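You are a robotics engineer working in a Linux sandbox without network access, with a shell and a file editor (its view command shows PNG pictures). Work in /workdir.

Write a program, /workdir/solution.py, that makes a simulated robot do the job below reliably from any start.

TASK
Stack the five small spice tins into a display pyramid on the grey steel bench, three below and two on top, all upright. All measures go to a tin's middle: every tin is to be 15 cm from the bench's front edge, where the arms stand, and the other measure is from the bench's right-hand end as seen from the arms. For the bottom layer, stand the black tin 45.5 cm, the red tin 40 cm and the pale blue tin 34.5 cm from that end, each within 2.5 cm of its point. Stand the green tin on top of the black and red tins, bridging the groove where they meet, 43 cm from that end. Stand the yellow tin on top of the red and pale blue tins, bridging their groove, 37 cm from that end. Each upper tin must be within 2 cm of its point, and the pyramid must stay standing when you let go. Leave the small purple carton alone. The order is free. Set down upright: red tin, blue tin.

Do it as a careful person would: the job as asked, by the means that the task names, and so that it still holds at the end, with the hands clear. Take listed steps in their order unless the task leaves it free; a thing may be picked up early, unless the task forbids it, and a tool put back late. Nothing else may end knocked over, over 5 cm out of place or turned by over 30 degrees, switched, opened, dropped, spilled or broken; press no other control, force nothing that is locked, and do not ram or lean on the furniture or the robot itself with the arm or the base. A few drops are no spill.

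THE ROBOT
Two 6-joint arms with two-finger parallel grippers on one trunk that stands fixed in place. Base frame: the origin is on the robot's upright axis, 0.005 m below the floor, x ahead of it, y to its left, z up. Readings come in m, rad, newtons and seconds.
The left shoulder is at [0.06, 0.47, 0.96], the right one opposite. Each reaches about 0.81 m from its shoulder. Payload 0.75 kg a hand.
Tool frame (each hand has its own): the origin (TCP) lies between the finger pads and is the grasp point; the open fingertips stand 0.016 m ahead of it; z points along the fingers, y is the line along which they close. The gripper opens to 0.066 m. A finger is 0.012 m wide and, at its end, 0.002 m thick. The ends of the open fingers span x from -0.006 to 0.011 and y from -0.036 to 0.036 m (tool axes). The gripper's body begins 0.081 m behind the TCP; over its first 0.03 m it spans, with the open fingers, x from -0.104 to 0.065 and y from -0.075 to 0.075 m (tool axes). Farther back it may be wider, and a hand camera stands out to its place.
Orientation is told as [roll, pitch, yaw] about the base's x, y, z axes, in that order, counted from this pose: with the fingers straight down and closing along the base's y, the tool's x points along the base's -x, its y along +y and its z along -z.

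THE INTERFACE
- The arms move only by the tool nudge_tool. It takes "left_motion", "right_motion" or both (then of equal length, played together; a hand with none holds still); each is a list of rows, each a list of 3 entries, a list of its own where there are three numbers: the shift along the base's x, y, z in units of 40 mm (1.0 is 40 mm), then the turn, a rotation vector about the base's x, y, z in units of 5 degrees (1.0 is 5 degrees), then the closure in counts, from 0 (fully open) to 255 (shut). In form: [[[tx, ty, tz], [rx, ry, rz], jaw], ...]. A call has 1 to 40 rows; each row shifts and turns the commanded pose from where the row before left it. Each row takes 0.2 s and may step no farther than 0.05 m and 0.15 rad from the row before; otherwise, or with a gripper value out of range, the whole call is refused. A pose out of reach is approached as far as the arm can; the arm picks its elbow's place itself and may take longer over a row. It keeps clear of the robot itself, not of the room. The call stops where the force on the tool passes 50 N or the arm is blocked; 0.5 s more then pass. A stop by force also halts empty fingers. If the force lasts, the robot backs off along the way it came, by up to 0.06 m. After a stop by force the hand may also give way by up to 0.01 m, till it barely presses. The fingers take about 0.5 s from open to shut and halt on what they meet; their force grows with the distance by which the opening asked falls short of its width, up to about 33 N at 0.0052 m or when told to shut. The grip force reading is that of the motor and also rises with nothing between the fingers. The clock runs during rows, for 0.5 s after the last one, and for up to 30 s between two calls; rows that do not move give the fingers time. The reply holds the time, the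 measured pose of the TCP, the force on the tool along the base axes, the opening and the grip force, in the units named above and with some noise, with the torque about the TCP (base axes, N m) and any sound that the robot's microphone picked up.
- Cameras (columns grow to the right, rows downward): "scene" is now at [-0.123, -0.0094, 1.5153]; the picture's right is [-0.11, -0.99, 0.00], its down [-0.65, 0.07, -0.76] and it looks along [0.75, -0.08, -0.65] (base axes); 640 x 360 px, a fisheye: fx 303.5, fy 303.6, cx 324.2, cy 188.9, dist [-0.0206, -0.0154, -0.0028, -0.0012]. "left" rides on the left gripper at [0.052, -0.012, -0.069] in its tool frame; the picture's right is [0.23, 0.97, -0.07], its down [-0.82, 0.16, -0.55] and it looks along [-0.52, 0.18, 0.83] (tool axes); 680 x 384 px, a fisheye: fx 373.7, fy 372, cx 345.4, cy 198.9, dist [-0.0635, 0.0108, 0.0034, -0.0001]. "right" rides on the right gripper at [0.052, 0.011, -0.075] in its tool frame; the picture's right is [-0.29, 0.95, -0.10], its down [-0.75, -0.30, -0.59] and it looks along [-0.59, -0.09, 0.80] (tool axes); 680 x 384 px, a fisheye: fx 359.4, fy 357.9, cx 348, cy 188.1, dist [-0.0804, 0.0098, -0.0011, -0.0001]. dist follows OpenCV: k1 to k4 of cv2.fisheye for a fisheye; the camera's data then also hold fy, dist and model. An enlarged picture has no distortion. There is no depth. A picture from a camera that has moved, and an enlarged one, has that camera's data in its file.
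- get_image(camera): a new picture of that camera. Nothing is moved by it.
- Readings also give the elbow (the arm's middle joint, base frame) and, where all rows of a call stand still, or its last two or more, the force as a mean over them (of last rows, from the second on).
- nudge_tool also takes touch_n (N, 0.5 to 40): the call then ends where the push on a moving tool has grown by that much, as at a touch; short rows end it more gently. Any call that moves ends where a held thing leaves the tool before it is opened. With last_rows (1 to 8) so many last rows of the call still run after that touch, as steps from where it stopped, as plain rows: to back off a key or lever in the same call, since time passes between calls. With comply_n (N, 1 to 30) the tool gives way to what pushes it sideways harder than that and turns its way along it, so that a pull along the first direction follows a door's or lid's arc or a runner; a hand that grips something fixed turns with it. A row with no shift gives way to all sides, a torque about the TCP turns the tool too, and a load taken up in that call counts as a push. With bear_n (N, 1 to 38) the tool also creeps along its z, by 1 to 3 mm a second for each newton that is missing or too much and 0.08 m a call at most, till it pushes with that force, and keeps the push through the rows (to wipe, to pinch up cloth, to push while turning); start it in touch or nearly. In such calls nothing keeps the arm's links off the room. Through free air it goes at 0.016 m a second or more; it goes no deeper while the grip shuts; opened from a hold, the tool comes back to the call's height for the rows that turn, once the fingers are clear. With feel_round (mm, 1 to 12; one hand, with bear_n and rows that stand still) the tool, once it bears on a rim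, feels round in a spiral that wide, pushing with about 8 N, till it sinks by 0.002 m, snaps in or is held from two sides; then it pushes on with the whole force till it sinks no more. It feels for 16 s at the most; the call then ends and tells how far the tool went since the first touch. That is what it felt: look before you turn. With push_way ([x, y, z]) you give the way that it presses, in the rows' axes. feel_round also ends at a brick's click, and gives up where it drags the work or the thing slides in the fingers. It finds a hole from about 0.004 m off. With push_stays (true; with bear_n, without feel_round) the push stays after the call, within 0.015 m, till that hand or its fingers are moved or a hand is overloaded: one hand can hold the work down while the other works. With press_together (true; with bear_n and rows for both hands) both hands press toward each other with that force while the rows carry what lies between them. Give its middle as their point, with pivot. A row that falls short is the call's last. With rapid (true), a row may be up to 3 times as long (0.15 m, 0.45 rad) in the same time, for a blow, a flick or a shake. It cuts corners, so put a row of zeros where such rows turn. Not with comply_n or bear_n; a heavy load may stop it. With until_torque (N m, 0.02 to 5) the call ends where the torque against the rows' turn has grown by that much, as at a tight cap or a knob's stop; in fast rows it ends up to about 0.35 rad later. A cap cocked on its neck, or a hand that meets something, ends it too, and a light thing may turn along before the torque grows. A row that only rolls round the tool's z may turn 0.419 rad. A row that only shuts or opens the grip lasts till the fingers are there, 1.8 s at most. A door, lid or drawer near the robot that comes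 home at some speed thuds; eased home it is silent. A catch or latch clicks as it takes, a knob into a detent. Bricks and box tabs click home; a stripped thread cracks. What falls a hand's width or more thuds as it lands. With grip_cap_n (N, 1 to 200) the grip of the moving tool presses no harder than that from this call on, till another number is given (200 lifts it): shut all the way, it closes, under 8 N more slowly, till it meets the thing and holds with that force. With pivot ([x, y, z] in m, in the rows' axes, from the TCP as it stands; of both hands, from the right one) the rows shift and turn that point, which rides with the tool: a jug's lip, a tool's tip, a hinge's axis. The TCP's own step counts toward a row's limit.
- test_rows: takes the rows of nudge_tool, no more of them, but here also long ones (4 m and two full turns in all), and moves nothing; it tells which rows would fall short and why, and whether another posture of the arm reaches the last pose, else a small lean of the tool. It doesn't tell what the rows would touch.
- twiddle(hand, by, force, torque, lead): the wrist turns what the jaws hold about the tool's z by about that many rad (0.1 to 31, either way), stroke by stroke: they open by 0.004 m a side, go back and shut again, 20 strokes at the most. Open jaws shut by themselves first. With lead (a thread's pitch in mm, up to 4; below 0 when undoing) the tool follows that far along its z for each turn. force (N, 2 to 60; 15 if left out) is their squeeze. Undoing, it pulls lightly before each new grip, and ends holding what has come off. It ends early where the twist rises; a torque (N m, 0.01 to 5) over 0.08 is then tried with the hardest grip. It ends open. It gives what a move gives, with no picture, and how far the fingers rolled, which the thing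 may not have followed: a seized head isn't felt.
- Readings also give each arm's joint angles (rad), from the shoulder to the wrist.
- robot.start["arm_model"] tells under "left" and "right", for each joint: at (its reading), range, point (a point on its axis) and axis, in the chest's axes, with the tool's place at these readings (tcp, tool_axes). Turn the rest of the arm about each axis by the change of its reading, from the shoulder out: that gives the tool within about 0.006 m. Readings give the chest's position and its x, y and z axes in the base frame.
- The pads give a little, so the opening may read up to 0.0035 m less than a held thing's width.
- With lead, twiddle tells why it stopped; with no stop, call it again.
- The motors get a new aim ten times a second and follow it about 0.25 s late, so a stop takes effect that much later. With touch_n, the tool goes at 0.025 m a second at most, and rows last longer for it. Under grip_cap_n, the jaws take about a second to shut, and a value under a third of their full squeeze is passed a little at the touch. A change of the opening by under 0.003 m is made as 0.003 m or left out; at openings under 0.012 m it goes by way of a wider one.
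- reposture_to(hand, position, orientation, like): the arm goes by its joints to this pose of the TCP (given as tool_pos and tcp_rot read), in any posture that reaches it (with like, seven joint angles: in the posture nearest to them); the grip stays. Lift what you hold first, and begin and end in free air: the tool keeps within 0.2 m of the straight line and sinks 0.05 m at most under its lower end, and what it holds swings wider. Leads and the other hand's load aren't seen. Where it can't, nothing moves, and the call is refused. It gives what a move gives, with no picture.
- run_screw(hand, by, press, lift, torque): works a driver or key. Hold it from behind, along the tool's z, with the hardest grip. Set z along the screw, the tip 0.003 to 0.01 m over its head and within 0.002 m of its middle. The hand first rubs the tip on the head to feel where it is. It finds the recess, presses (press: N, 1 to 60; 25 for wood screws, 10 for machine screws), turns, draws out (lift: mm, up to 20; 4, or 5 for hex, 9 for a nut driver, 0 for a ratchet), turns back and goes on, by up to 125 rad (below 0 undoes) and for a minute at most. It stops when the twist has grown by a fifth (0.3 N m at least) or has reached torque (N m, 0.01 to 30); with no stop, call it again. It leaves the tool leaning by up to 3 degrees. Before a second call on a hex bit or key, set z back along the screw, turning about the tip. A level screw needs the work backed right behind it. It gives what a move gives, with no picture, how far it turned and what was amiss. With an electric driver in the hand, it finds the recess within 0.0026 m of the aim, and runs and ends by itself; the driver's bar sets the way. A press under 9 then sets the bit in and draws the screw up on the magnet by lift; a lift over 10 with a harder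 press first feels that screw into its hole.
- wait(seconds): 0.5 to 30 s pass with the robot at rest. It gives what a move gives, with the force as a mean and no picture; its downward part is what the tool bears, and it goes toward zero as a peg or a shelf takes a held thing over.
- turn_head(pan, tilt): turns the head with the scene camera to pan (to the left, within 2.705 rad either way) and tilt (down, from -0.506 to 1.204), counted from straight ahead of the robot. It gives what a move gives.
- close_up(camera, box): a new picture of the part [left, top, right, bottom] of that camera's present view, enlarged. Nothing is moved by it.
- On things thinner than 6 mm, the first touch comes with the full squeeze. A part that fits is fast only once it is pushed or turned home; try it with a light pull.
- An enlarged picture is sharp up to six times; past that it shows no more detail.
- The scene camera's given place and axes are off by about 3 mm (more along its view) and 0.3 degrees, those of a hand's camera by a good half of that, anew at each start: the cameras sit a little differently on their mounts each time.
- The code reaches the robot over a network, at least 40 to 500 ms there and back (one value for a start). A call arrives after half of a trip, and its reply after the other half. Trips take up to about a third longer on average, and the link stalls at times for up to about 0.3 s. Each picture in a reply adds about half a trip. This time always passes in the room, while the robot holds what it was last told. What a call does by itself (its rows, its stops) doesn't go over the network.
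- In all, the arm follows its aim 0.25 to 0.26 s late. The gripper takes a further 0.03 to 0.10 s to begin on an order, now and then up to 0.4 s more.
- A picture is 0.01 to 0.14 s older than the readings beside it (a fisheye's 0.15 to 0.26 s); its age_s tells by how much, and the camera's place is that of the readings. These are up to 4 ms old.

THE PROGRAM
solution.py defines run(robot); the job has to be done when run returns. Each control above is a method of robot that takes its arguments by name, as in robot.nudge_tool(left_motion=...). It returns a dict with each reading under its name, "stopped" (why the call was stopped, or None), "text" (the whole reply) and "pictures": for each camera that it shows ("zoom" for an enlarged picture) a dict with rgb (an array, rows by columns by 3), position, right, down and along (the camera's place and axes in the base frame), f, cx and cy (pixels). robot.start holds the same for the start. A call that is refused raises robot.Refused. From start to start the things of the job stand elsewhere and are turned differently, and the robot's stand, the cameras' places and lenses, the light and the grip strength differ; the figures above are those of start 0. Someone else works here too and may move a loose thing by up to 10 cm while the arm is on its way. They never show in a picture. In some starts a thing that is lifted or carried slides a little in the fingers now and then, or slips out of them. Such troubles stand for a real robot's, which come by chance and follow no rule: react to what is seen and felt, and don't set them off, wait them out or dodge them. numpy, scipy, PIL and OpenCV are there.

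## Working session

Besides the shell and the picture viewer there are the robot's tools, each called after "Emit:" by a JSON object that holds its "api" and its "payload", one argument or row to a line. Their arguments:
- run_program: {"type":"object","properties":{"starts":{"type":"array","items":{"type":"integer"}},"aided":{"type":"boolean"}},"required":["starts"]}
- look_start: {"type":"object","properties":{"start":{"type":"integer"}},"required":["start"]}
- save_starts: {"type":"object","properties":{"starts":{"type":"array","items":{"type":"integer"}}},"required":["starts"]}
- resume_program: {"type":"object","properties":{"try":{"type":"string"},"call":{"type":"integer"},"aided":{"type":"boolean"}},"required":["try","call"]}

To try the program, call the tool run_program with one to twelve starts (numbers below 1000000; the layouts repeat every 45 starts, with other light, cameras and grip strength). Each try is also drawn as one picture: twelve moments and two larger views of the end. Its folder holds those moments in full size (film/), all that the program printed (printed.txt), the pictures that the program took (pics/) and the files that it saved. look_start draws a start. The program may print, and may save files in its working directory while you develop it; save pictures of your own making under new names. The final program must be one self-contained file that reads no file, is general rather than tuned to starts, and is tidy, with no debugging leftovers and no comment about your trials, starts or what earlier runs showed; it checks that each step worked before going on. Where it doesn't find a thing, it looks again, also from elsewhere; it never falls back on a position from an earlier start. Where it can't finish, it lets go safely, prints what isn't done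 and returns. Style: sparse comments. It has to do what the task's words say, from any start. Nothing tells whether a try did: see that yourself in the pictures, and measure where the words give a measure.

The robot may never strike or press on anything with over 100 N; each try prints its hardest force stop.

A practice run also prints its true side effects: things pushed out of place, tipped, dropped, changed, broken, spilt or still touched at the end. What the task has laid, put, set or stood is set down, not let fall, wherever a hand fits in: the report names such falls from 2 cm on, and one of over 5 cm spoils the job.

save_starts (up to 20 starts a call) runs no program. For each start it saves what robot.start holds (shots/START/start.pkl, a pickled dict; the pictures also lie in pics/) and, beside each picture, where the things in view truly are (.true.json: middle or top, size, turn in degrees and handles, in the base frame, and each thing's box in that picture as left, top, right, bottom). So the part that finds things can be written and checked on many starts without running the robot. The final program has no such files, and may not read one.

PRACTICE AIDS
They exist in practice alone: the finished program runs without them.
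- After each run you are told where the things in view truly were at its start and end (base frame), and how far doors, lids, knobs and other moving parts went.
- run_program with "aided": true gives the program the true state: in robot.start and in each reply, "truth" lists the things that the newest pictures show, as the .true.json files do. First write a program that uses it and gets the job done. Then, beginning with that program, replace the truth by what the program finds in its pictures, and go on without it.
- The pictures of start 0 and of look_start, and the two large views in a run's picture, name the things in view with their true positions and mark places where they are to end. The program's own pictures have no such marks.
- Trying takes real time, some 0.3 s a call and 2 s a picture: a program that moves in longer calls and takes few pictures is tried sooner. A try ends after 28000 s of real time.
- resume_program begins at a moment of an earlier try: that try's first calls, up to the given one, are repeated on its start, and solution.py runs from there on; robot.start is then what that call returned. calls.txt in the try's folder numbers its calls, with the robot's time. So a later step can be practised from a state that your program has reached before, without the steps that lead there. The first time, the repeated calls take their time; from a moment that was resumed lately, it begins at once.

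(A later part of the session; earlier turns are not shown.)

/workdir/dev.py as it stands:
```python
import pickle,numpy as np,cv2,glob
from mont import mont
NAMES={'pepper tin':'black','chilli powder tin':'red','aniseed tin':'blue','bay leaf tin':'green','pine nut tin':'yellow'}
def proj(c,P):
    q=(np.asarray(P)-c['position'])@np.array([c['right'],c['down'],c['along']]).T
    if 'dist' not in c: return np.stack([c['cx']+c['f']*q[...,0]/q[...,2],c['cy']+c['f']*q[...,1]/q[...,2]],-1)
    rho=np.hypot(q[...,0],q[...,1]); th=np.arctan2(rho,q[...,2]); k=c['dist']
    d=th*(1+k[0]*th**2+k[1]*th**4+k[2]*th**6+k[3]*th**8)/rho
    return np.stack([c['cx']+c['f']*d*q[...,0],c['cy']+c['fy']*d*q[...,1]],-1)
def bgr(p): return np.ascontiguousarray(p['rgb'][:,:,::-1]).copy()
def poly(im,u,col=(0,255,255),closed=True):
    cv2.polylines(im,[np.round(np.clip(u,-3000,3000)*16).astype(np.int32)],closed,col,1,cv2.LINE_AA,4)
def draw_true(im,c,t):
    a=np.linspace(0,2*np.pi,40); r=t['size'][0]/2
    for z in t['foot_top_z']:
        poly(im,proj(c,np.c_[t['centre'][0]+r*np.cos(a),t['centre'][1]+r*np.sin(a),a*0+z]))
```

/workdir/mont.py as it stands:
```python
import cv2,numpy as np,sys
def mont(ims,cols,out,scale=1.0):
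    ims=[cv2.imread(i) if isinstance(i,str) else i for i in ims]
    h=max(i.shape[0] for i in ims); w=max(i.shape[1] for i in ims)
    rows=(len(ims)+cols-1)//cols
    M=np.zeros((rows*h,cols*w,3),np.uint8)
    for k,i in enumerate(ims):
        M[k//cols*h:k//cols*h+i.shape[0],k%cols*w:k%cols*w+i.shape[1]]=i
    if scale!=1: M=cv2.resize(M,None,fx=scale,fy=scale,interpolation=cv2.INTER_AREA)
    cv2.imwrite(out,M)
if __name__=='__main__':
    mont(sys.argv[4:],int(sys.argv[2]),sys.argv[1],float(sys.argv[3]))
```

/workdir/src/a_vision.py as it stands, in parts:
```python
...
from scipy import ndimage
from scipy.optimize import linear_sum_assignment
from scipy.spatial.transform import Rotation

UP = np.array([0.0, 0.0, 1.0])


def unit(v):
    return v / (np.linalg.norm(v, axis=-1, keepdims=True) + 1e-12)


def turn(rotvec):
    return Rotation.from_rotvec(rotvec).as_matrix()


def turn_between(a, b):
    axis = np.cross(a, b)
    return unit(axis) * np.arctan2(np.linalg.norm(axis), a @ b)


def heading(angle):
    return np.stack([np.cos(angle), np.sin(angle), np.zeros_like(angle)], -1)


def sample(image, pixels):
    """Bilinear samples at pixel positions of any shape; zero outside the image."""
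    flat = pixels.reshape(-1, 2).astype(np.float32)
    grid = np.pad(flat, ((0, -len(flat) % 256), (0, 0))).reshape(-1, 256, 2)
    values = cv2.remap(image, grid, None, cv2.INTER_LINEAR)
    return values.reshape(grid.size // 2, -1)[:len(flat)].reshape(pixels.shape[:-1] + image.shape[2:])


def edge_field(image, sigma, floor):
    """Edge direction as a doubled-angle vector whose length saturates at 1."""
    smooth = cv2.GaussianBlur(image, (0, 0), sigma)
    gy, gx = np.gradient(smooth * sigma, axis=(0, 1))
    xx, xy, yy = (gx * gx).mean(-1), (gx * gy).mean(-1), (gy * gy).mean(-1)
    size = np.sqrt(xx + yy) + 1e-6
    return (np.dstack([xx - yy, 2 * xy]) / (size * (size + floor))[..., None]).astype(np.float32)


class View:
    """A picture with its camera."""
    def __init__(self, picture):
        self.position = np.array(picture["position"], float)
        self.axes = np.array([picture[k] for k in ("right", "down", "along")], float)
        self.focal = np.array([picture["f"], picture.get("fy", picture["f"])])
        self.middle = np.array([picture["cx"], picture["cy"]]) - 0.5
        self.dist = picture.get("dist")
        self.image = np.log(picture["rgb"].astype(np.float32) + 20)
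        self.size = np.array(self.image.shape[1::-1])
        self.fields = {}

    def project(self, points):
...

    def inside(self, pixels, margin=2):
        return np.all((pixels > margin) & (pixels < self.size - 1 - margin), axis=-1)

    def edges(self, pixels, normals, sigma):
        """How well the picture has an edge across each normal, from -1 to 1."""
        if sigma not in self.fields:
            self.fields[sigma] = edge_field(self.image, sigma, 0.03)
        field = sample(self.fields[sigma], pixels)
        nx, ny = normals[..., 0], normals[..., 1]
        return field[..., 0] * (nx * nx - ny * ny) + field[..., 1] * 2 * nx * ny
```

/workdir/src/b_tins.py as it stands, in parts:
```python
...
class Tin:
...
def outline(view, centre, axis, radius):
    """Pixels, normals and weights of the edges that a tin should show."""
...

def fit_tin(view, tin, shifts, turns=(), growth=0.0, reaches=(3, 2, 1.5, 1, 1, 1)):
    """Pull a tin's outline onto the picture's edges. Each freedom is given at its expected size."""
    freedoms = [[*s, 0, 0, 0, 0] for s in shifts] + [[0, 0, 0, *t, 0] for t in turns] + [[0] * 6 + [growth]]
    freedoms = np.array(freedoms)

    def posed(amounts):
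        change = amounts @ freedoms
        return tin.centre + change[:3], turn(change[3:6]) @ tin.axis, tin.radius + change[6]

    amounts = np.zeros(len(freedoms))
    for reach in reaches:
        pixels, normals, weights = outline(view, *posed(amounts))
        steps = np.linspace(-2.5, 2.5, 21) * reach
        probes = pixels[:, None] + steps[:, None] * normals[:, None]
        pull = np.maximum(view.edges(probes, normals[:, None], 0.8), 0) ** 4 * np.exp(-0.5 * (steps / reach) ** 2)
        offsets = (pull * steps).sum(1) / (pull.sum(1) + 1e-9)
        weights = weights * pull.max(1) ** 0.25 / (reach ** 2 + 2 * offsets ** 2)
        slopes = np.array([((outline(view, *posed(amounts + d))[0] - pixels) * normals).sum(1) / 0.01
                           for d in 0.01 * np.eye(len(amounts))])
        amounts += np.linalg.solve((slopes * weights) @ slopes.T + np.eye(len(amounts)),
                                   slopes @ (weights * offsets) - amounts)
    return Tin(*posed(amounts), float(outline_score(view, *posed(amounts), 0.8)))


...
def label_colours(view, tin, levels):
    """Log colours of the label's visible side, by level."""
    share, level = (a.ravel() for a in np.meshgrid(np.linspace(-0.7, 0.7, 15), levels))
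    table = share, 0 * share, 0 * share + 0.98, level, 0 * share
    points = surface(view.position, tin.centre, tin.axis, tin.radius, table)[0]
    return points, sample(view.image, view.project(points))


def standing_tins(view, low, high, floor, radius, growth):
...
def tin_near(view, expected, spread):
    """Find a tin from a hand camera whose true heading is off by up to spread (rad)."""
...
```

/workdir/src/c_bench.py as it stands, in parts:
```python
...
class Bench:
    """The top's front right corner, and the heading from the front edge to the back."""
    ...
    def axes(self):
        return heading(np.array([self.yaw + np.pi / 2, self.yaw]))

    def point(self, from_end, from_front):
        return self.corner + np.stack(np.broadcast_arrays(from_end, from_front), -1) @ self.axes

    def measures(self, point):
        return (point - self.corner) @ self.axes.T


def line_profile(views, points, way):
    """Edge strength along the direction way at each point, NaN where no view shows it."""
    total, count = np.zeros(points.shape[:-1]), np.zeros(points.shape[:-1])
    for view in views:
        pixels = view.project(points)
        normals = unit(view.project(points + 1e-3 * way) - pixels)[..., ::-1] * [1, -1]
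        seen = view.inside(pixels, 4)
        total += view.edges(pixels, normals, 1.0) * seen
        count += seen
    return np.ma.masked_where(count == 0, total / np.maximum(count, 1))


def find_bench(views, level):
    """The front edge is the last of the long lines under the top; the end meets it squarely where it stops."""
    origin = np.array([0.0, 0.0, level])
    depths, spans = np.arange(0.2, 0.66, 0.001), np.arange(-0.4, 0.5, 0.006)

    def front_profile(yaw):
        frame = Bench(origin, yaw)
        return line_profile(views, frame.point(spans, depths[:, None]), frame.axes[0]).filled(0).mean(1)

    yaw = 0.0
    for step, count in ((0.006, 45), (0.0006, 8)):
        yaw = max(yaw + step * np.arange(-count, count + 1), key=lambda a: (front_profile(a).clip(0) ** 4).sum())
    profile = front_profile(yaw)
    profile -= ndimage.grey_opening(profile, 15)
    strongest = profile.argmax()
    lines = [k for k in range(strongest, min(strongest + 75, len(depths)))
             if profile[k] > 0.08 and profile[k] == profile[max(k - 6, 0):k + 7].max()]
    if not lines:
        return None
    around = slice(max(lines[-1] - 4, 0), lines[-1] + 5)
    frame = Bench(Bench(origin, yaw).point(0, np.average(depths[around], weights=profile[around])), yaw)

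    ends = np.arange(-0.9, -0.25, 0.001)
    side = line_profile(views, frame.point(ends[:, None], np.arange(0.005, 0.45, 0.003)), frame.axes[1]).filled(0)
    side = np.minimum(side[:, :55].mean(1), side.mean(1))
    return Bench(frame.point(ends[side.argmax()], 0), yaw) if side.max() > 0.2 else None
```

View /workdir/v/b.png

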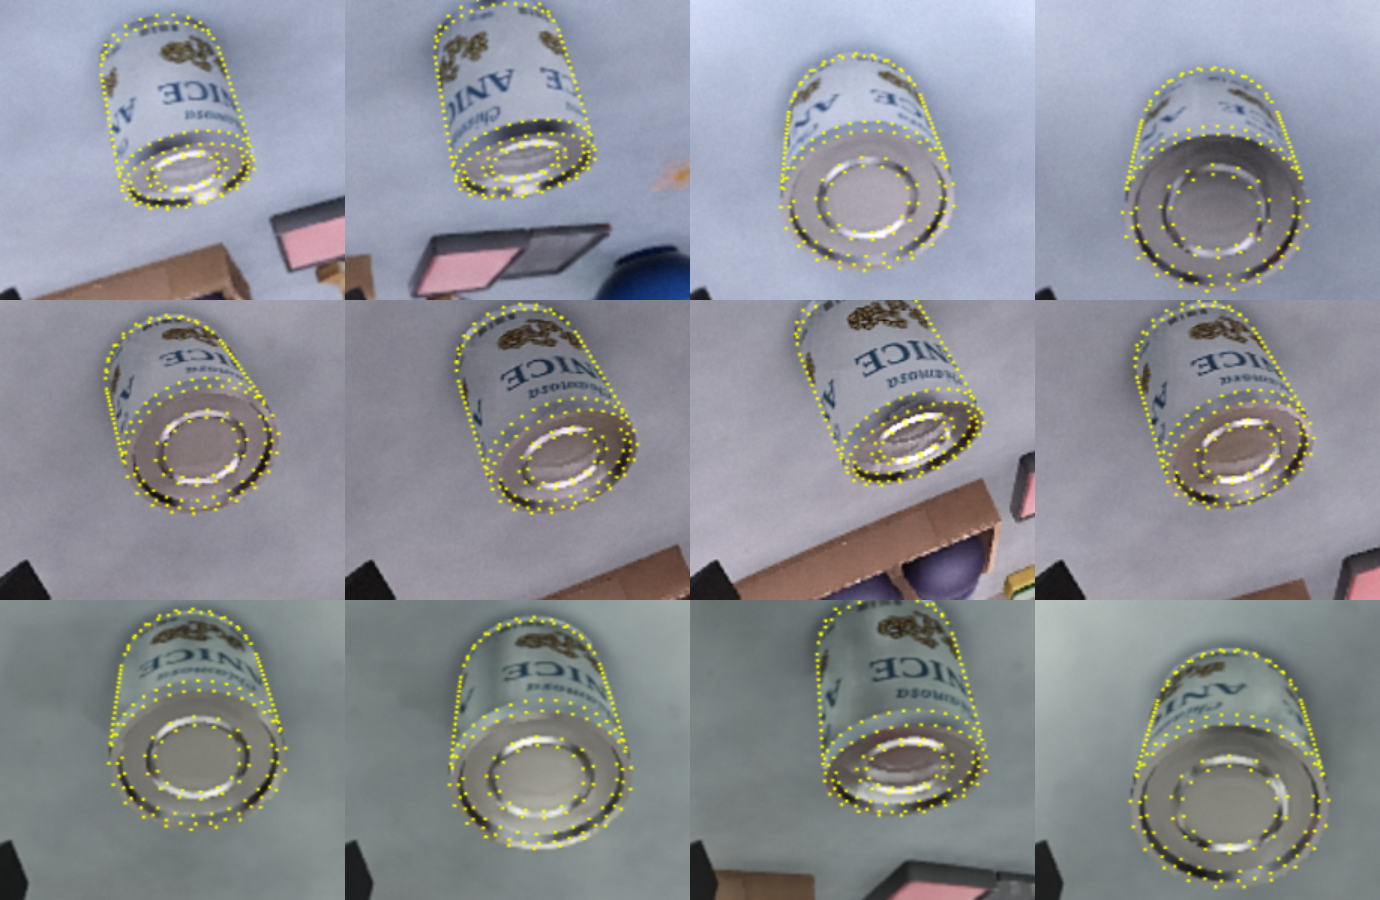

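```bash
cd /workdir; export OMP_NUM_THREADS=1; sed -i 's/sigma, 0.03)/sigma, 0.02)/' src/a_vision.py; sed -i 's/\[:12\]/[:24]/; s/reaches=(3, 2, 1.5, 1, 1, 1)/reaches=(3, 3, 2, 2, 1.5, 1.5, 1, 1, 1)/' src/b_tins.py
cat > t_obs.py <<'E'
from dev import *
import json
for f in ('a_vision','b_tins','c_bench'): exec(open(f'src/{f}.py').read())
obs={}
for s in range(12):
    L,T=pickle.load(open(f'runs/006_start{s}/log.pkl','rb'))
    moved={3:'green',6:'yellow',8:'blue',9:'red',10:'red'}.get(s)
    for e in L[4:]:
        if NAMES[e['tag']]==moved: continue
        v=View(e['pic']); t=T[e['tag']]; h=e['cam']
        ex=Tin(np.array(t['centre']),UP,(t['size'][0]+t['size'][2])/4.58)
        f=tin_near(v,ex,0.15)
        if outline(v,f.centre,f.axis,f.radius)[2].mean()<.8: continue
        others=[]
        Rw=turn(turn_between(UP,f.axis))
        for n in NAMES:
            if n==e['tag'] or NAMES[n]==moved: continue
            o=Tin(f.centre+Rw@(T[n]['centre']-ex.centre),f.axis,f.radius)
            if outline(v,o.centre,o.axis,o.radius)[2].mean()<.9 or np.linalg.norm(o.centre-v.position)>.35: continue
            g=tin_near(v,o,0.06)
            if g.score>.5: others.append((np.array(T[n]['centre']),g.centre))
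        obs.setdefault((s,h),[]).append(dict(q=np.array(e['read'][h+'_joint angles']),p=np.array(e['read'][h+'_tool_pos']),rot=e['read'][h+'_tcp_rot'],cam=v.position,true=ex.centre,seen=f.centre,axis=f.axis,others=others,name=NAMES[e['tag']]))
pickle.dump(obs,open('obs.pkl','wb'))
E
python3 t_obs.py
cat > t_model.py <<'E'
from dev import *
exec(open('src/a_vision.py').read())
np.set_printoptions(precision=1,suppress=True,linewidth=200,legacy='1.25',floatmode='fixed',sign=' ')
obs=pickle.load(open('obs.pkl','rb'))
def fk(m,q):
    R=np.eye(3); t=np.zeros(3); A=[];P=[]
    for a,p,d in zip(np.array(m['axis']),np.array(m['point']),q-np.array(m['at'])):
        if not a.any(): continue
        a=R@a; p=R@p+t; A.append(a);P.append(p+[0,0,.96]); Q=turn(a*d); R=Q@R; t=Q@(t-p)+p
    return np.array(A),np.array(P)
def twists(kind,m,o):
    A,P=fk(m,o['q']); W=[]; p=o['p']; I=np.eye(3); R=Rotation.from_euler('xyz',o['rot']).as_matrix()
    rot=lambda a,c,s: np.r_[a,np.cross(a,p-c)]*s
    if 'j' in kind: W+=[rot(a,c,.0175) for a,c in zip(A,P)]
    if 'w' in kind: W+=[rot(a,p,.0175) for a in I]+[np.r_[0,0,0,a]*.003 for a in I]
    if 't' in kind: W+=[rot(a,p,.0175) for a in R.T]+[np.r_[0,0,0,a]*.003 for a in R.T]
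    if 'c' in kind: W+=[np.r_[0,0,0,a]*.001 for a in R.T]
    if 'g' in kind: W+=[rot(A[k],P[k],.01*np.cross(p-P[k],-UP)@A[k]) for k in (1,2,3,4)]
    return np.array(W)
for kind in ('j','w','t','jc','wc','jcg'):
    tot=[];X=[]
    for (s,h),O in obs.items():
        if len(O)<5: continue
        m=pickle.load(open(f'shots/{s}/start.pkl','rb'))['arm_model'][h]
        J=[];r=[];ty=[]
        for o in O:
            W=twists(kind,m,o)
            for k,(tr,se) in enumerate([(o['true'],o['seen'])]+o['others']):
                sg=.001 if k==0 else .003
                J.append((W[:,3:]+np.cross(W[:,:3],(se+tr)/2-o['p'])).T/sg); r.append((tr-se)/sg); ty+=[min(k,1)*2]*3
            J.append(np.cross(W[:,:3],(o['axis']+UP)/2).T[:2]/.01); r.append((UP-o['axis'])[:2]/.01); ty+=[1,1]
        J=np.vstack(J); r=np.concatenate(r); ty=np.array(ty)
        x=np.linalg.solve(J.T@J+np.eye(J.shape[1])/9,J.T@r); e=r-J@x
        tot.append([np.sqrt((e[ty==k]**2).mean()) for k in (0,1)]); X.append(x)
        if kind=='jc': print(s,h[0],len(O),(ty==2).sum()//3,np.array(tot[-1]),x)
    print(kind,np.mean(tot,0).round(2).tolist(),'rms',np.sqrt((np.array(X)**2).mean(0)))
E
python3 t_model.py
```

```text
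j [1.24, 0.97] rms [ 0.8  0.8  1.1  2.1  1.7  2.7]
w [2.12, 1.39] rms [ 1.9  1.7  3.8  0.7  1.3  1.0]
t [2.75, 1.73] rms [ 1.1  1.3  2.4  0.8  1.2  1.2]
0 r 7 0 [ 0.6  0.7] [-0.2 -0.1 -0.4  0.8  0.4 -2.5 -1.4 -2.9 -4.9]
0 l 6 4 [ 0.4  0.2] [ 0.0  0.3 -0.0 -0.6  0.9  1.5  3.6 -1.1 -4.7]
1 r 7 2 [ 0.7  1.4] [ 0.2 -0.2  0.5  0.2 -1.4  0.4  1.7 -4.3 -3.2]
1 l 5 1 [ 0.2  0.6] [ 0.1  0.0  0.0 -0.2 -0.1  4.0  1.8 -1.1 -3.8]
2 r 7 2 [ 0.8  1.3] [-0.2 -0.1  0.3  0.8 -0.8  4.2  0.4 -1.4 -3.9]
2 l 6 1 [ 0.6  0.5] [ 0.7 -0.1 -0.1 -1.1 -1.5 -1.7 -2.9 -1.2 -2.2]
4 r 7 0 [ 1.1  1.7] [-0.2  0.4 -1.2 -0.1  1.0  0.7 -1.6  1.3 -2.8]
4 l 6 2 [ 1.1  0.8] [ 0.3 -1.4  1.8  0.8 -3.2  0.1 -4.2  1.4  0.7]
5 r 7 3 [ 1.3  0.5] [ 1.9 -0.4 -0.1 -4.0 -1.7  1.3 -1.9  0.5 -7.9]
7 r 7 4 [ 1.7  1.6] [-0.6 -0.4 -0.0  4.0 -1.3  2.0 -1.3 -5.5 -0.0]
7 l 6 1 [ 0.3  0.4] [ 0.5  0.5 -0.5 -1.9  0.4 -0.2  0.5 -2.1 -1.9]
8 l 6 5 [ 0.5  0.5] [-0.2 -0.2  0.2  1.4 -0.9 -1.1 -1.6 -0.8 -2.1]
9 l 6 1 [ 1.1  1.9] [-0.8 -0.8  1.0  4.0 -2.3 -7.4 -0.3  4.6 -3.2]
10 l 6 1 [ 0.7  0.6] [-1.1  0.6 -0.8  1.5  2.3 -1.7 -2.5 -1.8 -1.0]
11 r 7 2 [ 1.0  0.9] [-0.2 -0.8  1.0  1.4 -1.9 -1.1 -0.5 -1.6 -2.8]
11 l 6 0 [ 0.2  0.4] [-0.5 -0.1  0.1  1.2  0.4 -3.3  1.1 -0.4 -1.4]
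jc [0.76, 0.86] rms [ 0.7  0.5  0.7  2.0  1.5  2.8  2.0  2.5  3.5]
wc [1.71, 1.39] rms [ 1.9  1.7  3.7  0.7  1.7  1.2  2.3  2.6  4.6]
jcg [0.64, 0.81] rms [ 0.7  1.2  1.3  2.0  1.6  2.7  2.0  2.4  3.3  2.0  2.2  1.2  1.5]
```

```bash
cd /workdir; export OMP_NUM_THREADS=1; cat > t_grip.py <<'E'
from dev import *
import json
for f in ('a_vision','b_tins','c_bench'): exec(open(f'src/{f}.py').read())
def hand_balls(gap):
    balls = [(0.058, y, -0.08, 0.016) for y in (-0.012, 0.012)] + [(-0.082, 0, -0.125, 0.033), (0, 0, -0.13, 0.04)]
    balls += [(x, y, -0.095, 0.018) for x in (-0.01, 0.01) for y in np.linspace(-0.062, 0.062, 7)]
    for z, width, thickness in ((0.013, 0.004, 0.003), (0.002, 0.005, 0.005), (-0.012, 0.008, 0.007), (-0.028, 0.011, 0.01), (-0.045, 0.012, 0.013), (-0.065, 0.008, 0.014)):
        balls += [(0.001 + x * width, y * (gap / 2 + thickness), z, thickness) for x in (-1, 1) for y in (-1, 1)]
    return np.array(balls)
L=pickle.load(open('runs/005_start0/log.pkl','rb'))
Z=[e for e in L if 'zoom' in e['pictures']][-4:]
ims=[]
for e in Z:
    v=View(e['pictures']['zoom']); im=bgr(e['pictures']['zoom']); im=(255*(im/255.)**.6).astype(np.uint8)
    im=cv2.resize(im,None,fx=2,fy=2)
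    p=np.array(e['right_tool_pos'])+[.001,.002,0]; R=Rotation.from_euler('xyz',e['right_tcp_rot']).as_matrix()@np.diag([-1.,1,-1])@turn([0,0,-.04])
    B=hand_balls(.066); P=p+B[:,:3]@R.T
    for u,q,b in zip(v.project(P),P,B): cv2.circle(im,tuple((u*2).astype(int)),int(2*b[3]*v.focal[0]/((q-v.position)@v.axes[2])),(0,255,255),1,cv2.LINE_AA)
    c=(v.project(p-R[:,2]*.06)*2).astype(int); ims.append(im[max(c[1]-330,0):c[1]+300,max(c[0]-360,0):c[0]+360])
mont(ims,2,'v/a.png')
np.set_printoptions(precision=2,suppress=True,linewidth=200)
C={}
for s in range(12):
    L,T=pickle.load(open(f'runs/006_start{s}/log.pkl','rb'))
    T0={}
    for c in ['scene','left','right']:
        for t in json.load(open(f'shots/{s}/pics/000_{c}.true.json'))['things']: T0[t['name']]=t
    z0=T['pepper tin']['foot_top_z'][0]; c=T['packing bench corner']
    b=Bench(np.array(c['top']),np.radians(c['yaw']+90))
    for e in L[2:4]:
        v=View(e['pic'])
        u=v.project(b.point(np.arange(-.25,.9,.01)[:,None],np.arange(-.14,.05,.01))).reshape(-1,2); grey=np.median(sample(v.image,u[v.inside(u)]),0)
        ts=standing_tins(v,(.3,-.65),(.8,.62),z0,.0232,.001)
        for n in NAMES:
            c=[t for t in ts if np.linalg.norm(t.centre-T0[n]['centre'])<.02 and outline(v,t.centre,t.axis,t.radius)[2].all()]
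            if c:
                t=max(c,key=lambda t:t.score)
                col=np.array([np.median(label_colours(v,t,np.linspace(*l,8))[1],0)-grey for l in ((.38,.28),(.22,.06),(0,-.38))])
                C.setdefault(n,[]).append(np.c_[col.mean(1),col[:,0]-col[:,1],col[:,2]-col[:,1]].ravel())
for n in C: print(NAMES[n],np.median(C[n],0),np.std(C[n],0))
E
python3 t_grip.py
```

```text
red [-0.69  0.93 -0.12  0.02  0.21 -0.16 -0.89  0.98 -0.15] [0.12 0.12 0.1  0.08 0.02 0.02 0.08 0.1  0.13]
blue [ 0.09 -0.02  0.    0.02 -0.03  0.01 -0.04 -0.01 -0.01] [0.06 0.01 0.02 0.05 0.01 0.02 0.07 0.01 0.01]
black [-0.9   0.11 -0.09 -0.09  0.11 -0.16 -1.13  0.1  -0.04] [0.13 0.02 0.04 0.16 0.02 0.03 0.09 0.02 0.02]
green [ 0.1   0.03 -0.13 -0.54 -0.19 -0.34 -0.7  -0.2  -0.32] [0.07 0.01 0.02 0.06 0.01 0.02 0.07 0.02 0.03]
yellow [-0.2   0.22 -0.5  -0.12  0.18 -0.5  -0.25  0.18 -0.49] [0.12 0.03 0.06 0.07 0.03 0.05 0.08 0.03 0.04]
```

View /workdir/v/a.png

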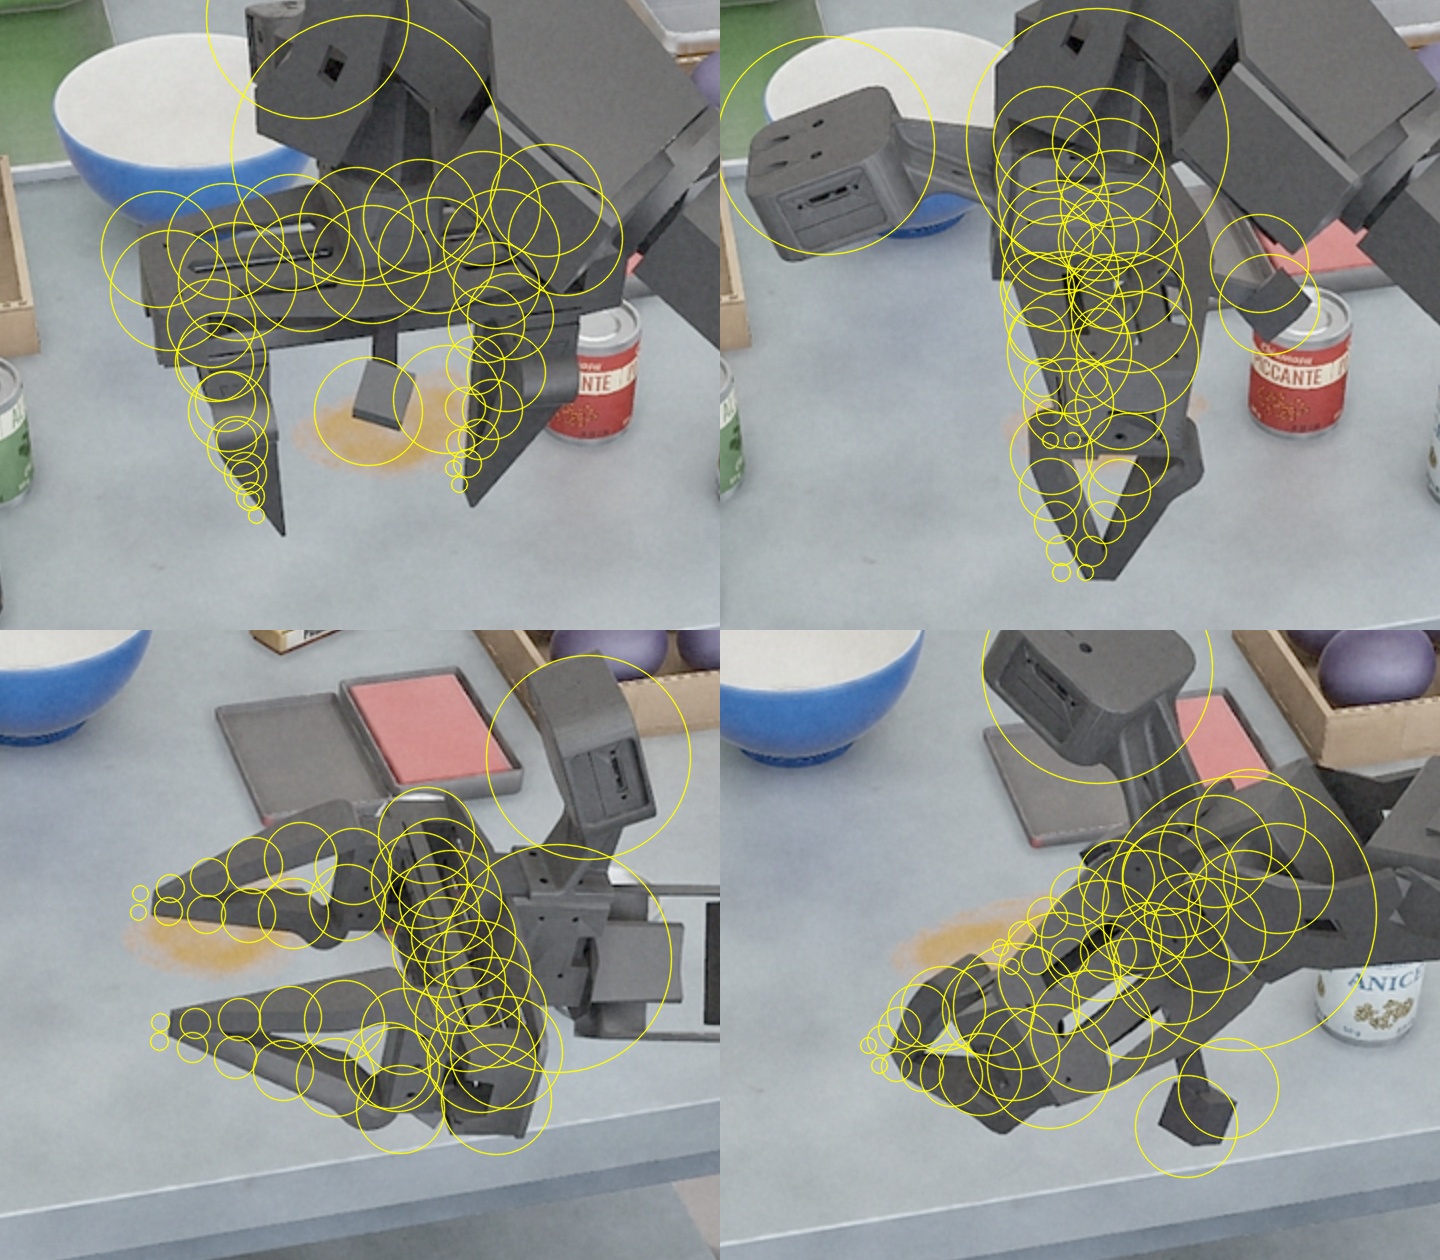

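```bash
cd /workdir; python3 - <<'E'
s=open('src/a_vision.py').read()
s=s.replace('from scipy.optimize import linear_sum_assignment\n','')
s=s.replace('''UP = np.array([0.0, 0.0, 1.0])
''','''UP = np.array([0.0, 0.0, 1.0])

# The job, in building order: distance from the bench's right end, and the tins underneath.
FROM_FRONT = 0.15
PYRAMID = {"black": (0.455, ()), "red": (0.40, ()), "blue": (0.345, ()),
           "green": (0.43, ("black", "red")), "yellow": (0.37, ("red", "blue"))}


class Trouble(Exception):
    """A step did not go as planned."""


# ---------------------------------------------------------------- geometry and pictures
''').replace('pictures\n\n\ndef unit','pictures\n\ndef unit')
s=s.replace('''        self.size = np.array(self.image.shape[1::-1])
''','''        self.frame = np.pad(np.ones(np.array(self.image.shape[:2]) - 6, np.float32), 3)
        self.unexplained = self.frame.copy()
''')
i=s.index('    def inside(')
s=s[:i]+'''    def inside(self, pixels):
        return sample(self.frame, pixels) > 0.5

    def visible(self, pixels):
        return sample(self.unexplained, pixels) > 0.5

    def cover(self, points):
        cv2.fillConvexPoly(self.unexplained, cv2.convexHull(self.project(points).round().astype(np.int32)), 0)

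    def field(self, sigma):
        if sigma not in self.fields:
            self.fields[sigma] = edge_field(self.image, sigma)
        return self.fields[sigma]

    def edges(self, pixels, normals, sigma):
        """How well the picture has an edge across each normal, from -1 to 1."""
        field = sample(self.field(sigma), pixels)
        nx, ny = normals[..., 0], normals[..., 1]
        return field[..., 0] * (nx * nx - ny * ny) + field[..., 1] * 2 * nx * ny
'''
s=s.replace('def edge_field(image, sigma, floor):','def edge_field(image, sigma):').replace('(size + floor)','(size + 0.02)')
open('src/a_vision.py','w').write(s)
s=open('src/c_bench.py').read()
s=s.replace('view.inside(pixels, 4)','view.inside(pixels)').replace('.filled(0)','').replace('return np.ma.masked_where(count == 0, total / np.maximum(count, 1))','return total / np.maximum(count, 1)').replace(', NaN where no view shows it','')
s=s.replace('"""The front edge is the last of the long lines under the top; the end meets it squarely where it stops."""','"""The front edge is the uppermost of the long lines along the bench; the end is square to it."""')
s='\n\n# ---------------------------------------------------------------- the bench and what is on it\n'+s[1:]
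open('src/c_bench.py','w').write(s)
E
cat > src/b_tins.py <<'E'


# ---------------------------------------------------------------- tins in pictures

SLENDERNESS = 2.58  # a tin's height in radii

# Three bands of each label against the bench's grey, as logarithms: brightness, red/green, blue/green.
BANDS = ((0.38, 0.28), (0.22, 0.06), (0.0, -0.38))
LABELS = {"black": ((-0.9, 0.11, -0.09), (-0.09, 0.11, -0.16), (-1.13, 0.1, -0.04)),
          "red": ((-0.69, 0.93, -0.12), (0.02, 0.21, -0.16), (-0.89, 0.98, -0.15)),
          "blue": ((0.09, -0.02, 0.0), (0.02, -0.03, 0.01), (-0.04, -0.01, -0.01)),
          "green": ((0.1, 0.03, -0.13), (-0.54, -0.19, -0.34), (-0.7, -0.2, -0.32)),
          "yellow": ((-0.2, 0.22, -0.5), (-0.12, 0.18, -0.5), (-0.25, 0.18, -0.49))}


@dataclass
class Tin:
    centre: np.ndarray
    axis: np.ndarray
    radius: float
    score: float = 0.0

    @property
    def height(self):
        return SLENDERNESS * self.radius

    @property
    def upright(self):
        return self.axis[2] > 0.9

    def moved(self, rotation, shift):
        return replace(self, centre=rotation @ self.centre + shift, axis=rotation @ self.axis)

    def rims(self, levels=(-0.5, 0.5), count=24):
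        across = unit(np.cross(self.axis, np.eye(3)[np.abs(self.axis).argmin()]))
        ring = self.radius * turn(np.arange(count)[:, None] * 2 * np.pi / count * self.axis) @ across
        return np.vstack([self.centre + level * self.height * self.axis + ring for level in levels])

    def distance(self, points):
        offset = points - self.centre
        along = offset @ self.axis
        out = np.sqrt(np.maximum((offset * offset).sum(-1) - along * along, 0)) - self.radius
        over = np.abs(along) - self.height / 2
        return np.hypot(out.clip(0), over.clip(0)) + np.minimum(np.maximum(out, over), 0)


def outline_table():
    """Rows: share of the visible half-angle, fixed angle, radius, level, runs along the axis."""
    rows = []
    for radius, level, count in ((0.99, 0.5, 16), (0.99, 0.417, 16), (0.985, -0.412, 16), (0.945, -0.5, 10)):
        rows += [(share, 0, radius, level, 0) for share in np.linspace(-0.88, 0.88, count)]
    for radius, level, count in ((0.99, 0.5, 12), (0.895, 0.5, 18), (0.85, 0.458, 14)):
        rows += [(0, angle, radius, level, 0) for angle in np.linspace(1.4, 2 * np.pi - 1.4, count)]
    for radius in (0.48, 0.595):
        rows += [(0, angle, radius, 0.455, 0) for angle in np.arange(14) * np.pi / 7]
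    for share in (-1, 1):
        rows += [(share, 0, 0.995, level, 1) for level in np.linspace(-0.38, 0.4, 16)]
    return np.array(rows).T


OUTLINE = outline_table()


def surface(eye, centre, axis, radius, table):
    """Points and tangents on cylinders (any leading shape) as seen from eye."""
    share, fixed, ratio, level, lengthwise = table
    centre, axis, radius = centre[..., None, :], axis[..., None, :], np.asarray(radius)[..., None]
    across = eye - centre
    across = across - (across * axis).sum(-1, keepdims=True) * axis
    limit = np.arccos(np.minimum(radius / np.linalg.norm(across, axis=-1), 1))
    near = unit(across)
    side = np.cross(axis, near)
    angle = (share * limit + fixed)[..., None]
    cos, sin = np.cos(angle), np.sin(angle)
    points = centre + radius[..., None] * (ratio[:, None] * (cos * near + sin * side)
                                           + SLENDERNESS * level[:, None] * axis)
    return points, np.where(lengthwise[:, None] > 0, axis, cos * side - sin * near)


def outline(view, centre, axis, radius):
    """Pixels, normals and visibility of the edges that a tin should show."""
    points, tangents = surface(view.position, centre, axis, radius, OUTLINE)
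    pixels = view.project(points)
    way = unit(view.project(points + 1e-4 * tangents) - pixels)
    lid_shows = ((view.position - centre) * axis).sum(-1) > (SLENDERNESS / 2 + 1) * radius
    return pixels, way[..., ::-1] * [1, -1], view.visible(pixels) & (lid_shows[..., None] | (OUTLINE[0] != 0))


def outline_score(view, centre, axis, radius, sigma=0.8):
    pixels, normals, shown = outline(view, centre, axis, radius)
    return (view.edges(pixels, normals, sigma) * shown).sum(-1) / np.maximum(shown.sum(-1), 80)


def freedoms(shifts=(), turns=(), lever=(0, 0, 0), growths=()):
    """Ways in which a tin may differ from a guess, each at its likely size; lever leads from the pivot to the tin."""
    return np.array([[*s, 0, 0, 0, 0] for s in shifts] + [[*np.cross(t, lever), *t, 0] for t in turns]
                    + [[0, 0, 0, 0, 0, 0, g] for g in growths])


def varied(tin, change):
    return tin.centre + change[..., :3], turn(change[..., 3:6]) @ tin.axis, tin.radius + change[..., 6]


def fit_tin(view, tin, ways, reach):
    """Pull a tin's outline onto the picture's edges, from up to reach pixels away."""
    amounts = np.zeros(len(ways))
    nudges = np.vstack([amounts, 0.01 * np.eye(len(ways))])
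    for width in (*np.geomspace(reach, 1, 6), 1, 1):
        pixels, normals, shown = outline(view, *varied(tin, (amounts + nudges) @ ways))
        slopes = ((pixels[1:] - pixels[0]) * normals[0]).sum(-1) / 0.01
        steps = np.linspace(-2.5, 2.5, 21) * width
        probes = pixels[0, :, None] + steps[:, None] * normals[0, :, None]
        pull = view.edges(probes, normals[0, :, None], 0.8).clip(0) ** 4 * np.exp(-0.5 * (steps / width) ** 2)
        offsets = (pull * steps).sum(1) / (pull.sum(1) + 1e-9)
        weights = shown[0] * pull.max(1) ** 0.25 / (width ** 2 + 2 * offsets ** 2)
        amounts += np.linalg.solve((slopes * weights) @ slopes.T + np.eye(len(ways)),
                                   slopes @ (weights * offsets) - amounts)
    fitted = varied(tin, amounts @ ways)
    return Tin(*fitted, float(outline_score(view, *fitted)))


def search_tin(view, guess, ways, sigma, count, fits=6):
    """The best fit among many variations of a guess."""
    random = np.random.default_rng(0)
    amounts = np.zeros((1, len(ways)))
    for spread in (1.0, 0.25):
        trials = amounts[np.arange(count) % len(amounts)] + random.normal(0, spread, (count, len(ways)))
        amounts = np.vstack([amounts, trials])
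        scores = np.concatenate([outline_score(view, *varied(guess, part @ ways), sigma)
                                 for part in np.array_split(amounts, 1 + count // 300)])
        amounts = amounts[np.argsort(-scores)[:4 * fits]]
    return max((fit_tin(view, Tin(*varied(guess, a @ ways)), ways, 1.5 * sigma) for a in amounts[::4]),
               key=lambda tin: tin.score)


def tin_ahead(view, guess, doubt):
    """Find a tin with a hand camera whose heading is uncertain by doubt (rad)."""
    sight = guess.centre - view.position
    ways = freedoms([*0.004 * np.eye(3), 0.04 * sight], doubt * np.eye(3), sight)
    rough = search_tin(view, guess, ways, 2.0, 4000, 8)
    return search_tin(view, rough, freedoms([*0.001 * np.eye(3), 0.03 * sight], 0.035 * np.eye(3)), 1.0, 1500, 10)


def tin_in_hand(view, guess, tool):
    """Find a held tin, which may have slid or swung between the pads."""
    ways = freedoms(tool.T * [[0.005], [0.0015], [0.005]], tool.T * [[0.015], [0.1], [0.015]])
    return search_tin(view, guess, ways, 3.0, 3000, 10)


def lid_candidates(view, bench, floor, radius, count):
    """Tins standing at a height above the bench, wherever the picture shows a lid's rim and ring."""
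    step = 0.001
    spans = np.arange(-0.02, 1.3, step)
    top = (floor + SLENDERNESS * radius) * UP
    spans = spans[view.inside(view.project(bench.point(spans, 0.2) + top))]
    grid = bench.point(spans, np.arange(-0.03, 0.32, step)[:, None]) + top
    pixels = view.project(grid)
    field = edge_field(sample(view.image, pixels), 0.8) * view.inside(pixels)[..., None]
    y, x = np.mgrid[-30:31, -30:31] * step
    off, angle = np.hypot(x, y), np.arctan2(y, x)
    ring = np.exp(-0.5 * ((off - 0.95 * radius) / 0.0013) ** 2) + np.exp(-0.5 * ((off - 0.55 * radius) / 0.0025) ** 2)
    votes = sum(cv2.filter2D(field[..., k], -1, ring * wave(2 * angle) / ring.sum())
                for k, wave in enumerate((np.cos, np.sin)))
    peaks = (votes == ndimage.maximum_filter(votes, 15)) & (votes > 0.1)
    tops = grid[peaks][np.argsort(-votes[peaks])[:count]]
    return [Tin(top - UP * SLENDERNESS * radius / 2, UP, radius) for top in tops]


def label_misfits(view, tin, grey):
    """How far the visible part of a label is from each tin's colours."""
    colours, weights = [], []
    for band in BANDS:
        share, level = (a.ravel() for a in np.meshgrid(np.linspace(-0.7, 0.7, 21), np.linspace(*band, 8)))
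        table = share, 0 * share, 0 * share + 0.99, level, 0 * share
        pixels = view.project(surface(view.position, tin.centre, tin.axis, tin.radius, table)[0])
        shown = view.visible(pixels)
        r, g, b = np.median(sample(view.image, pixels[shown] if shown.any() else pixels), axis=0) - grey
        colours.append(((r + g + b) / 3, r - g, b - g))
        weights.append(shown.mean() ** 2 + 1e-3)
    return {name: np.average(np.linalg.norm((np.array(label) - colours) * [0.5, 1, 1], axis=1), weights=weights)
            for name, label in LABELS.items()}
E
cat > src/d_scene.py <<'E'


class Scene:
    """What close-ups of the bench's front strip show: tins by name, the carton, and bare places."""

    STEP = 0.004

    def __init__(self, views, bench, radius, expected, size_doubt=0.0):
        self.views, self.bench, self.radius = views, bench, radius
        self.grid = bench.point(np.arange(0, 1.2, self.STEP)[:, None], np.arange(0, 0.34, self.STEP))
        self.greys = [self.bench_grey(view) for view in views]
        self.tins = {}
        self.name_tins(self.standing_candidates(expected, size_doubt))
        self.carton = self.find_carton()
        self.room = self.bare_distances()

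    def bench_grey(self, view):
        pixels = view.project(self.grid[:, 3:50])
        return np.median(sample(view.image, pixels[view.inside(pixels)]), axis=0)

    def standing_candidates(self, expected, size_doubt):
        ways = freedoms(0.003 * np.eye(3)[:2], growths=[size_doubt])
        floors = (0,) if size_doubt else (0, SLENDERNESS * self.radius)
        candidates = []
        for k, view in enumerate(self.views):
            guesses = [tin for floor in floors for tin in lid_candidates(view, self.bench, floor, self.radius, 8)]
            for guess in guesses + [tin for tin in expected if tin.upright]:
                if view.inside(view.project(guess.rims())).all():
                    candidates.append((k, search_tin(view, guess, ways, 1.2, 150, 2), ways))
        return candidates

    def name_tins(self, candidates):
        """Take the most convincing candidate first, so that tins behind it are judged by what shows of them."""
        while len(self.tins) < len(LABELS):
            options = []
            for k, tin, ways in candidates:
                if all(other.distance(tin.centre) > 0.7 * self.radius for other in self.tins.values()):
                    score = outline_score(self.views[k], tin.centre, tin.axis, tin.radius)
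                    misfits = label_misfits(self.views[k], tin, self.greys[k])
                    options += [(score - 0.6 * max(misfit - 0.1, 0), name, k, tin, ways)
                                for name, misfit in misfits.items() if name not in self.tins]
            options = [option for option in options if option[0] > 0.3]
            if not options:
                return
            value, name, k, tin, ways = max(options, key=lambda option: option[0])
            self.tins[name] = replace(fit_tin(self.views[k], tin, ways, 1.5), score=value)
            for view in self.views:
                view.cover(self.tins[name].rims())

    def find_carton(self):
        """An upright cylinder that holds the carton, found by its purple band."""
        grid = self.grid[:, :55] + 0.045 * UP
        purple = np.zeros(grid.shape[:2], bool)
        for view, grey in zip(self.views, self.greys):
            pixels = view.project(grid)
            r, g, b = np.moveaxis(sample(view.image, pixels) - grey, -1, 0)
            purple |= (r - g > 0.25) & (b - g > 0.2) & view.visible(pixels)
        patches, count = ndimage.label(ndimage.binary_dilation(purple, iterations=2))
        sizes = np.bincount(patches[purple], minlength=count + 1)
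        if sizes.max() < 10:
            return None
        middle = grid[purple & (patches == sizes.argmax())].mean(0)
        middle += 0.015 * unit((middle - self.views[0].position) * [1, 1, 0])
        return Tin(middle + (0.02 - SLENDERNESS * 0.045 / 2) * UP, UP, 0.045)

    def bare_distances(self):
        """For each place on the bench, the distance to the nearest thing that is not a tin."""
        busy = np.zeros(self.grid.shape[:2], bool)
        for view in self.views:
            strong = (np.linalg.norm(view.field(2.0), axis=-1) > 0.6) * cv2.erode(view.unexplained, np.ones((21, 21)))
            busy |= sample(cv2.dilate(strong, np.ones((5, 5))), view.project(self.grid)) > 0.5
        busy[:, :4] = False
        patches, _ = ndimage.label(busy)
        busy &= np.bincount(patches.ravel())[patches] > 20
        busy[:, -1] = True
        return ndimage.distance_transform_edt(~busy) * self.STEP

    def room_at(self, points):
        cells = np.clip((self.bench.measures(points) / self.STEP).round().astype(int), 0, np.array(self.room.shape) - 1)
        return self.room[cells[..., 0], cells[..., 1]]

    def obstacles(self, *without):
        return [tin for name, tin in self.tins.items() if name not in without] + ([self.carton] if self.carton else [])

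    def standing_at(self, from_end, from_front, layer=0):
        return Tin(self.bench.point(from_end, from_front) + (layer + 0.5) * SLENDERNESS * self.radius * UP,
                   UP, self.radius)
E
cat > src/e_arm.py <<'E'


# ---------------------------------------------------------------- the arms
# A pose is (x, y, z, yaw, tilt): the fingers close on a level line and lean by tilt from straight down toward yaw.

OPEN, SHUT, FULL_GAP = 0, 255, 0.066


def tool_axes(poses):
    tilt = poses[..., 4:]
    y = heading(poses[..., 3] + np.pi / 2)
    z = np.sin(tilt) * heading(poses[..., 3]) - np.cos(tilt) * UP
    return np.stack([np.cross(y, z), y, z], -1)


def shifted(poses, shift):
    return np.concatenate([poses[..., :3] + shift, poses[..., 3:]], -1)


def steps_through(poses, pace):
    """Poses for successive rows, easing in and out of each corner."""
    steps = [poses[0][None]]
    for a, b in zip(poses, poses[1:]):
        rows = max(np.linalg.norm((b - a)[:3]) / pace, np.linalg.norm((b - a)[3:]) / 0.13)
        shares = np.linspace(0, 1, int(np.ceil(1.4 * rows)) + 1)[1:, None]
        steps.append(a + (b - a) * (0.3 * shares + 0.35 * (1 - np.cos(np.pi * shares))))
    return np.vstack(steps)


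class Calibration:
    """Kalman filter for the errors between the arms' readings and the scene camera's map.

    States, in units of their likely size: the map's scale, the scene camera's mount (6),
    then for each arm its joint offsets (6), sag (2) and hand camera mount (3).
    """

    def __init__(self, eye):
        self.eye = eye
        self.state, self.covariance = np.zeros(29), np.eye(29)

    def effects(self, arm, point, axes):
        """Turn and shift of the tool that each state causes."""
        effects = np.zeros((29, 6))
        ray = point - self.eye
        mount = np.vstack([0.003 * np.eye(3), np.cross(0.005 * np.eye(3), ray)])
        effects[:7, 3:] = [0.015 * ray, *(mount - np.outer(mount[:, 2] / ray[2], ray))]
        joints = np.array([[*axis, *np.cross(axis, point - pivot)] for pivot, axis in arm.joints(point, axes)])
        own = effects[7:18] if arm.side == "left" else effects[18:]
        own[:6] = joints * np.radians([1, 1, 1.2, 2.5, 2, 3])[:, None]
        own[6:8] = joints[1:3] * joints[1:3, 5:] * 0.015
        own[8:, 3:] = 0.0025 * axes.T
        return effects

    def true_pose(self, arm, point, axes):
        error = self.state @ self.effects(arm, point, axes)
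        return point + error[3:], turn(error[:3]) @ axes

    def read_pose(self, arm, point, axes):
        read = point, axes
        for _ in range(3):
            error = self.state @ self.effects(arm, *read)
            read = point - error[3:], turn(-error[:3]) @ axes
        return read

    def update(self, slopes, misses):
        spread = slopes @ self.covariance @ slopes.T + np.eye(len(misses))
        surprise = misses @ np.linalg.solve(spread, misses)
        note("surprise", round(surprise, 1), misses.round(1))  #DEV
        spread *= max(1.0, surprise / 20) ** 2
        gain = np.linalg.solve(spread, slopes @ self.covariance).T
        self.state += gain @ misses
        self.covariance -= gain @ slopes @ self.covariance

    def trust_fingertips(self, arm, pose):
        """The joint offsets turn the hand much more than they shift it."""
        slopes = self.effects(arm, pose[:3], tool_axes(pose))[:, 3:].T / 0.005
        slopes[:, :7] = 0
        self.update(slopes, -slopes @ self.state)

    def observe(self, arm, reading, in_tool, mapped):
        """Learn from a tin whose place is known both in the tool's frame and on the map."""
        point, axes = self.true_pose(arm, *reading)
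        seen = in_tool.moved(axes, point)
        effects = self.effects(arm, *reading)
        place = effects[:, 3:] + np.cross(effects[:, :3], (seen.centre + mapped.centre) / 2 - point)
        lean = np.cross(effects[:, :3], (seen.axis + mapped.axis) / 2)
        self.update(np.vstack([place.T / 0.0015, lean.T / 0.015]),
                    np.r_[(mapped.centre - seen.centre) / 0.0015, (mapped.axis - seen.axis) / 0.015])

    def take_scale(self):
        """The factor that brings the map to its true size; the caller applies it."""
        scale, self.state[0] = 1 / (1 + 0.015 * self.state[0]), 0
        return scale


class Arm:
    def __init__(self, robot, side, calibration):
        self.robot, self.side, self.calibration = robot, side, calibration
        self.readings = robot.start
        model = robot.start["arm_model"][side]
        chain = np.array([model["point"][1], model["point"][3], model["point"][5], model["tcp"]])
        self.shoulder = chain[0] + robot.start["chest position"]
        self.upper_arm, self.forearm, self.hand = np.linalg.norm(np.diff(chain, axis=0), axis=1)
        self.stretch = self.upper_arm + self.forearm - 0.003
        self.command = point, axes = self.reading()
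        camera = robot.start["pictures"][side]
        self.camera = (np.array(camera["position"]) - 0.006 * np.array(camera["along"]) - point) @ axes
        self.pose = self.measured_pose()
        self.trim = np.zeros(3)
        self.jaw = OPEN
        self.held = None

    def reading(self):
        rotation = Rotation.from_euler("xyz", self.readings[self.side + "_tcp_rot"]).as_matrix()
        return np.array(self.readings[self.side + "_tool_pos"]), rotation @ np.diag([-1.0, 1.0, -1.0])

    def tool(self):
        return self.calibration.true_pose(self, *self.reading())

    def bearing(self, points):
        offset = points - self.shoulder
        return np.arctan2(offset[..., 1], offset[..., 0])

    def nearest_yaw(self, points, yaw):
        return self.bearing(points) + (yaw - self.bearing(points) + np.pi) % (2 * np.pi) - np.pi

    def measured_pose(self):
        point, axes = self.tool()
        yaw = self.nearest_yaw(point, np.arctan2(-axes[0, 1], axes[1, 1]))
        return np.array([*point, yaw, np.arctan2(axes[:, 2] @ heading(yaw), -axes[2, 2])])

    def gap(self):
        return self.readings[self.side + "_finger_gap"]

    def joints(self, points, axes):
        """Pivot and axis of each of the six joints, with the elbow up."""
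        wrist = points - self.hand * axes[..., 2]
        way = unit(wrist - self.shoulder)
        span = np.minimum(np.linalg.norm(wrist - self.shoulder, axis=-1, keepdims=True), self.stretch)
        hinge = unit(np.cross(UP, way))
        along = (self.upper_arm ** 2 - self.forearm ** 2 + span ** 2) / (2 * span)
        elbow = self.shoulder + along * way + np.sqrt(self.upper_arm ** 2 - along ** 2) * np.cross(way, hinge)
        forearm = unit(wrist - elbow)
        return ((self.shoulder, UP), (self.shoulder, hinge), (elbow, hinge), (wrist, forearm),
                (wrist, unit(np.cross(forearm, axes[..., 2]))), (wrist, axes[..., 2]))

    def drift(self):
        """How far the map lies from the readings at a typical working pose."""
        pose = self.working_pose()
        effects = self.calibration.effects(self, pose[:3], tool_axes(pose))
        return self.calibration.state[:7] @ effects[:7, 3:]

    def working_pose(self):
        yaw = -0.6 * np.sign(self.shoulder[1])
        return np.array([*(self.shoulder + 0.55 * heading(yaw)), yaw, 0.4])

    def spare_reach(self, poses):
        """Reach left over at each pose; negative where the arm cannot take it."""
        axes = tool_axes(poses)
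        _, (_, hinge), _, (wrist, forearm), (_, bend), _ = self.joints(poses[..., :3] - self.drift(), axes)
        fold = (forearm * axes[..., 2]).sum(-1)
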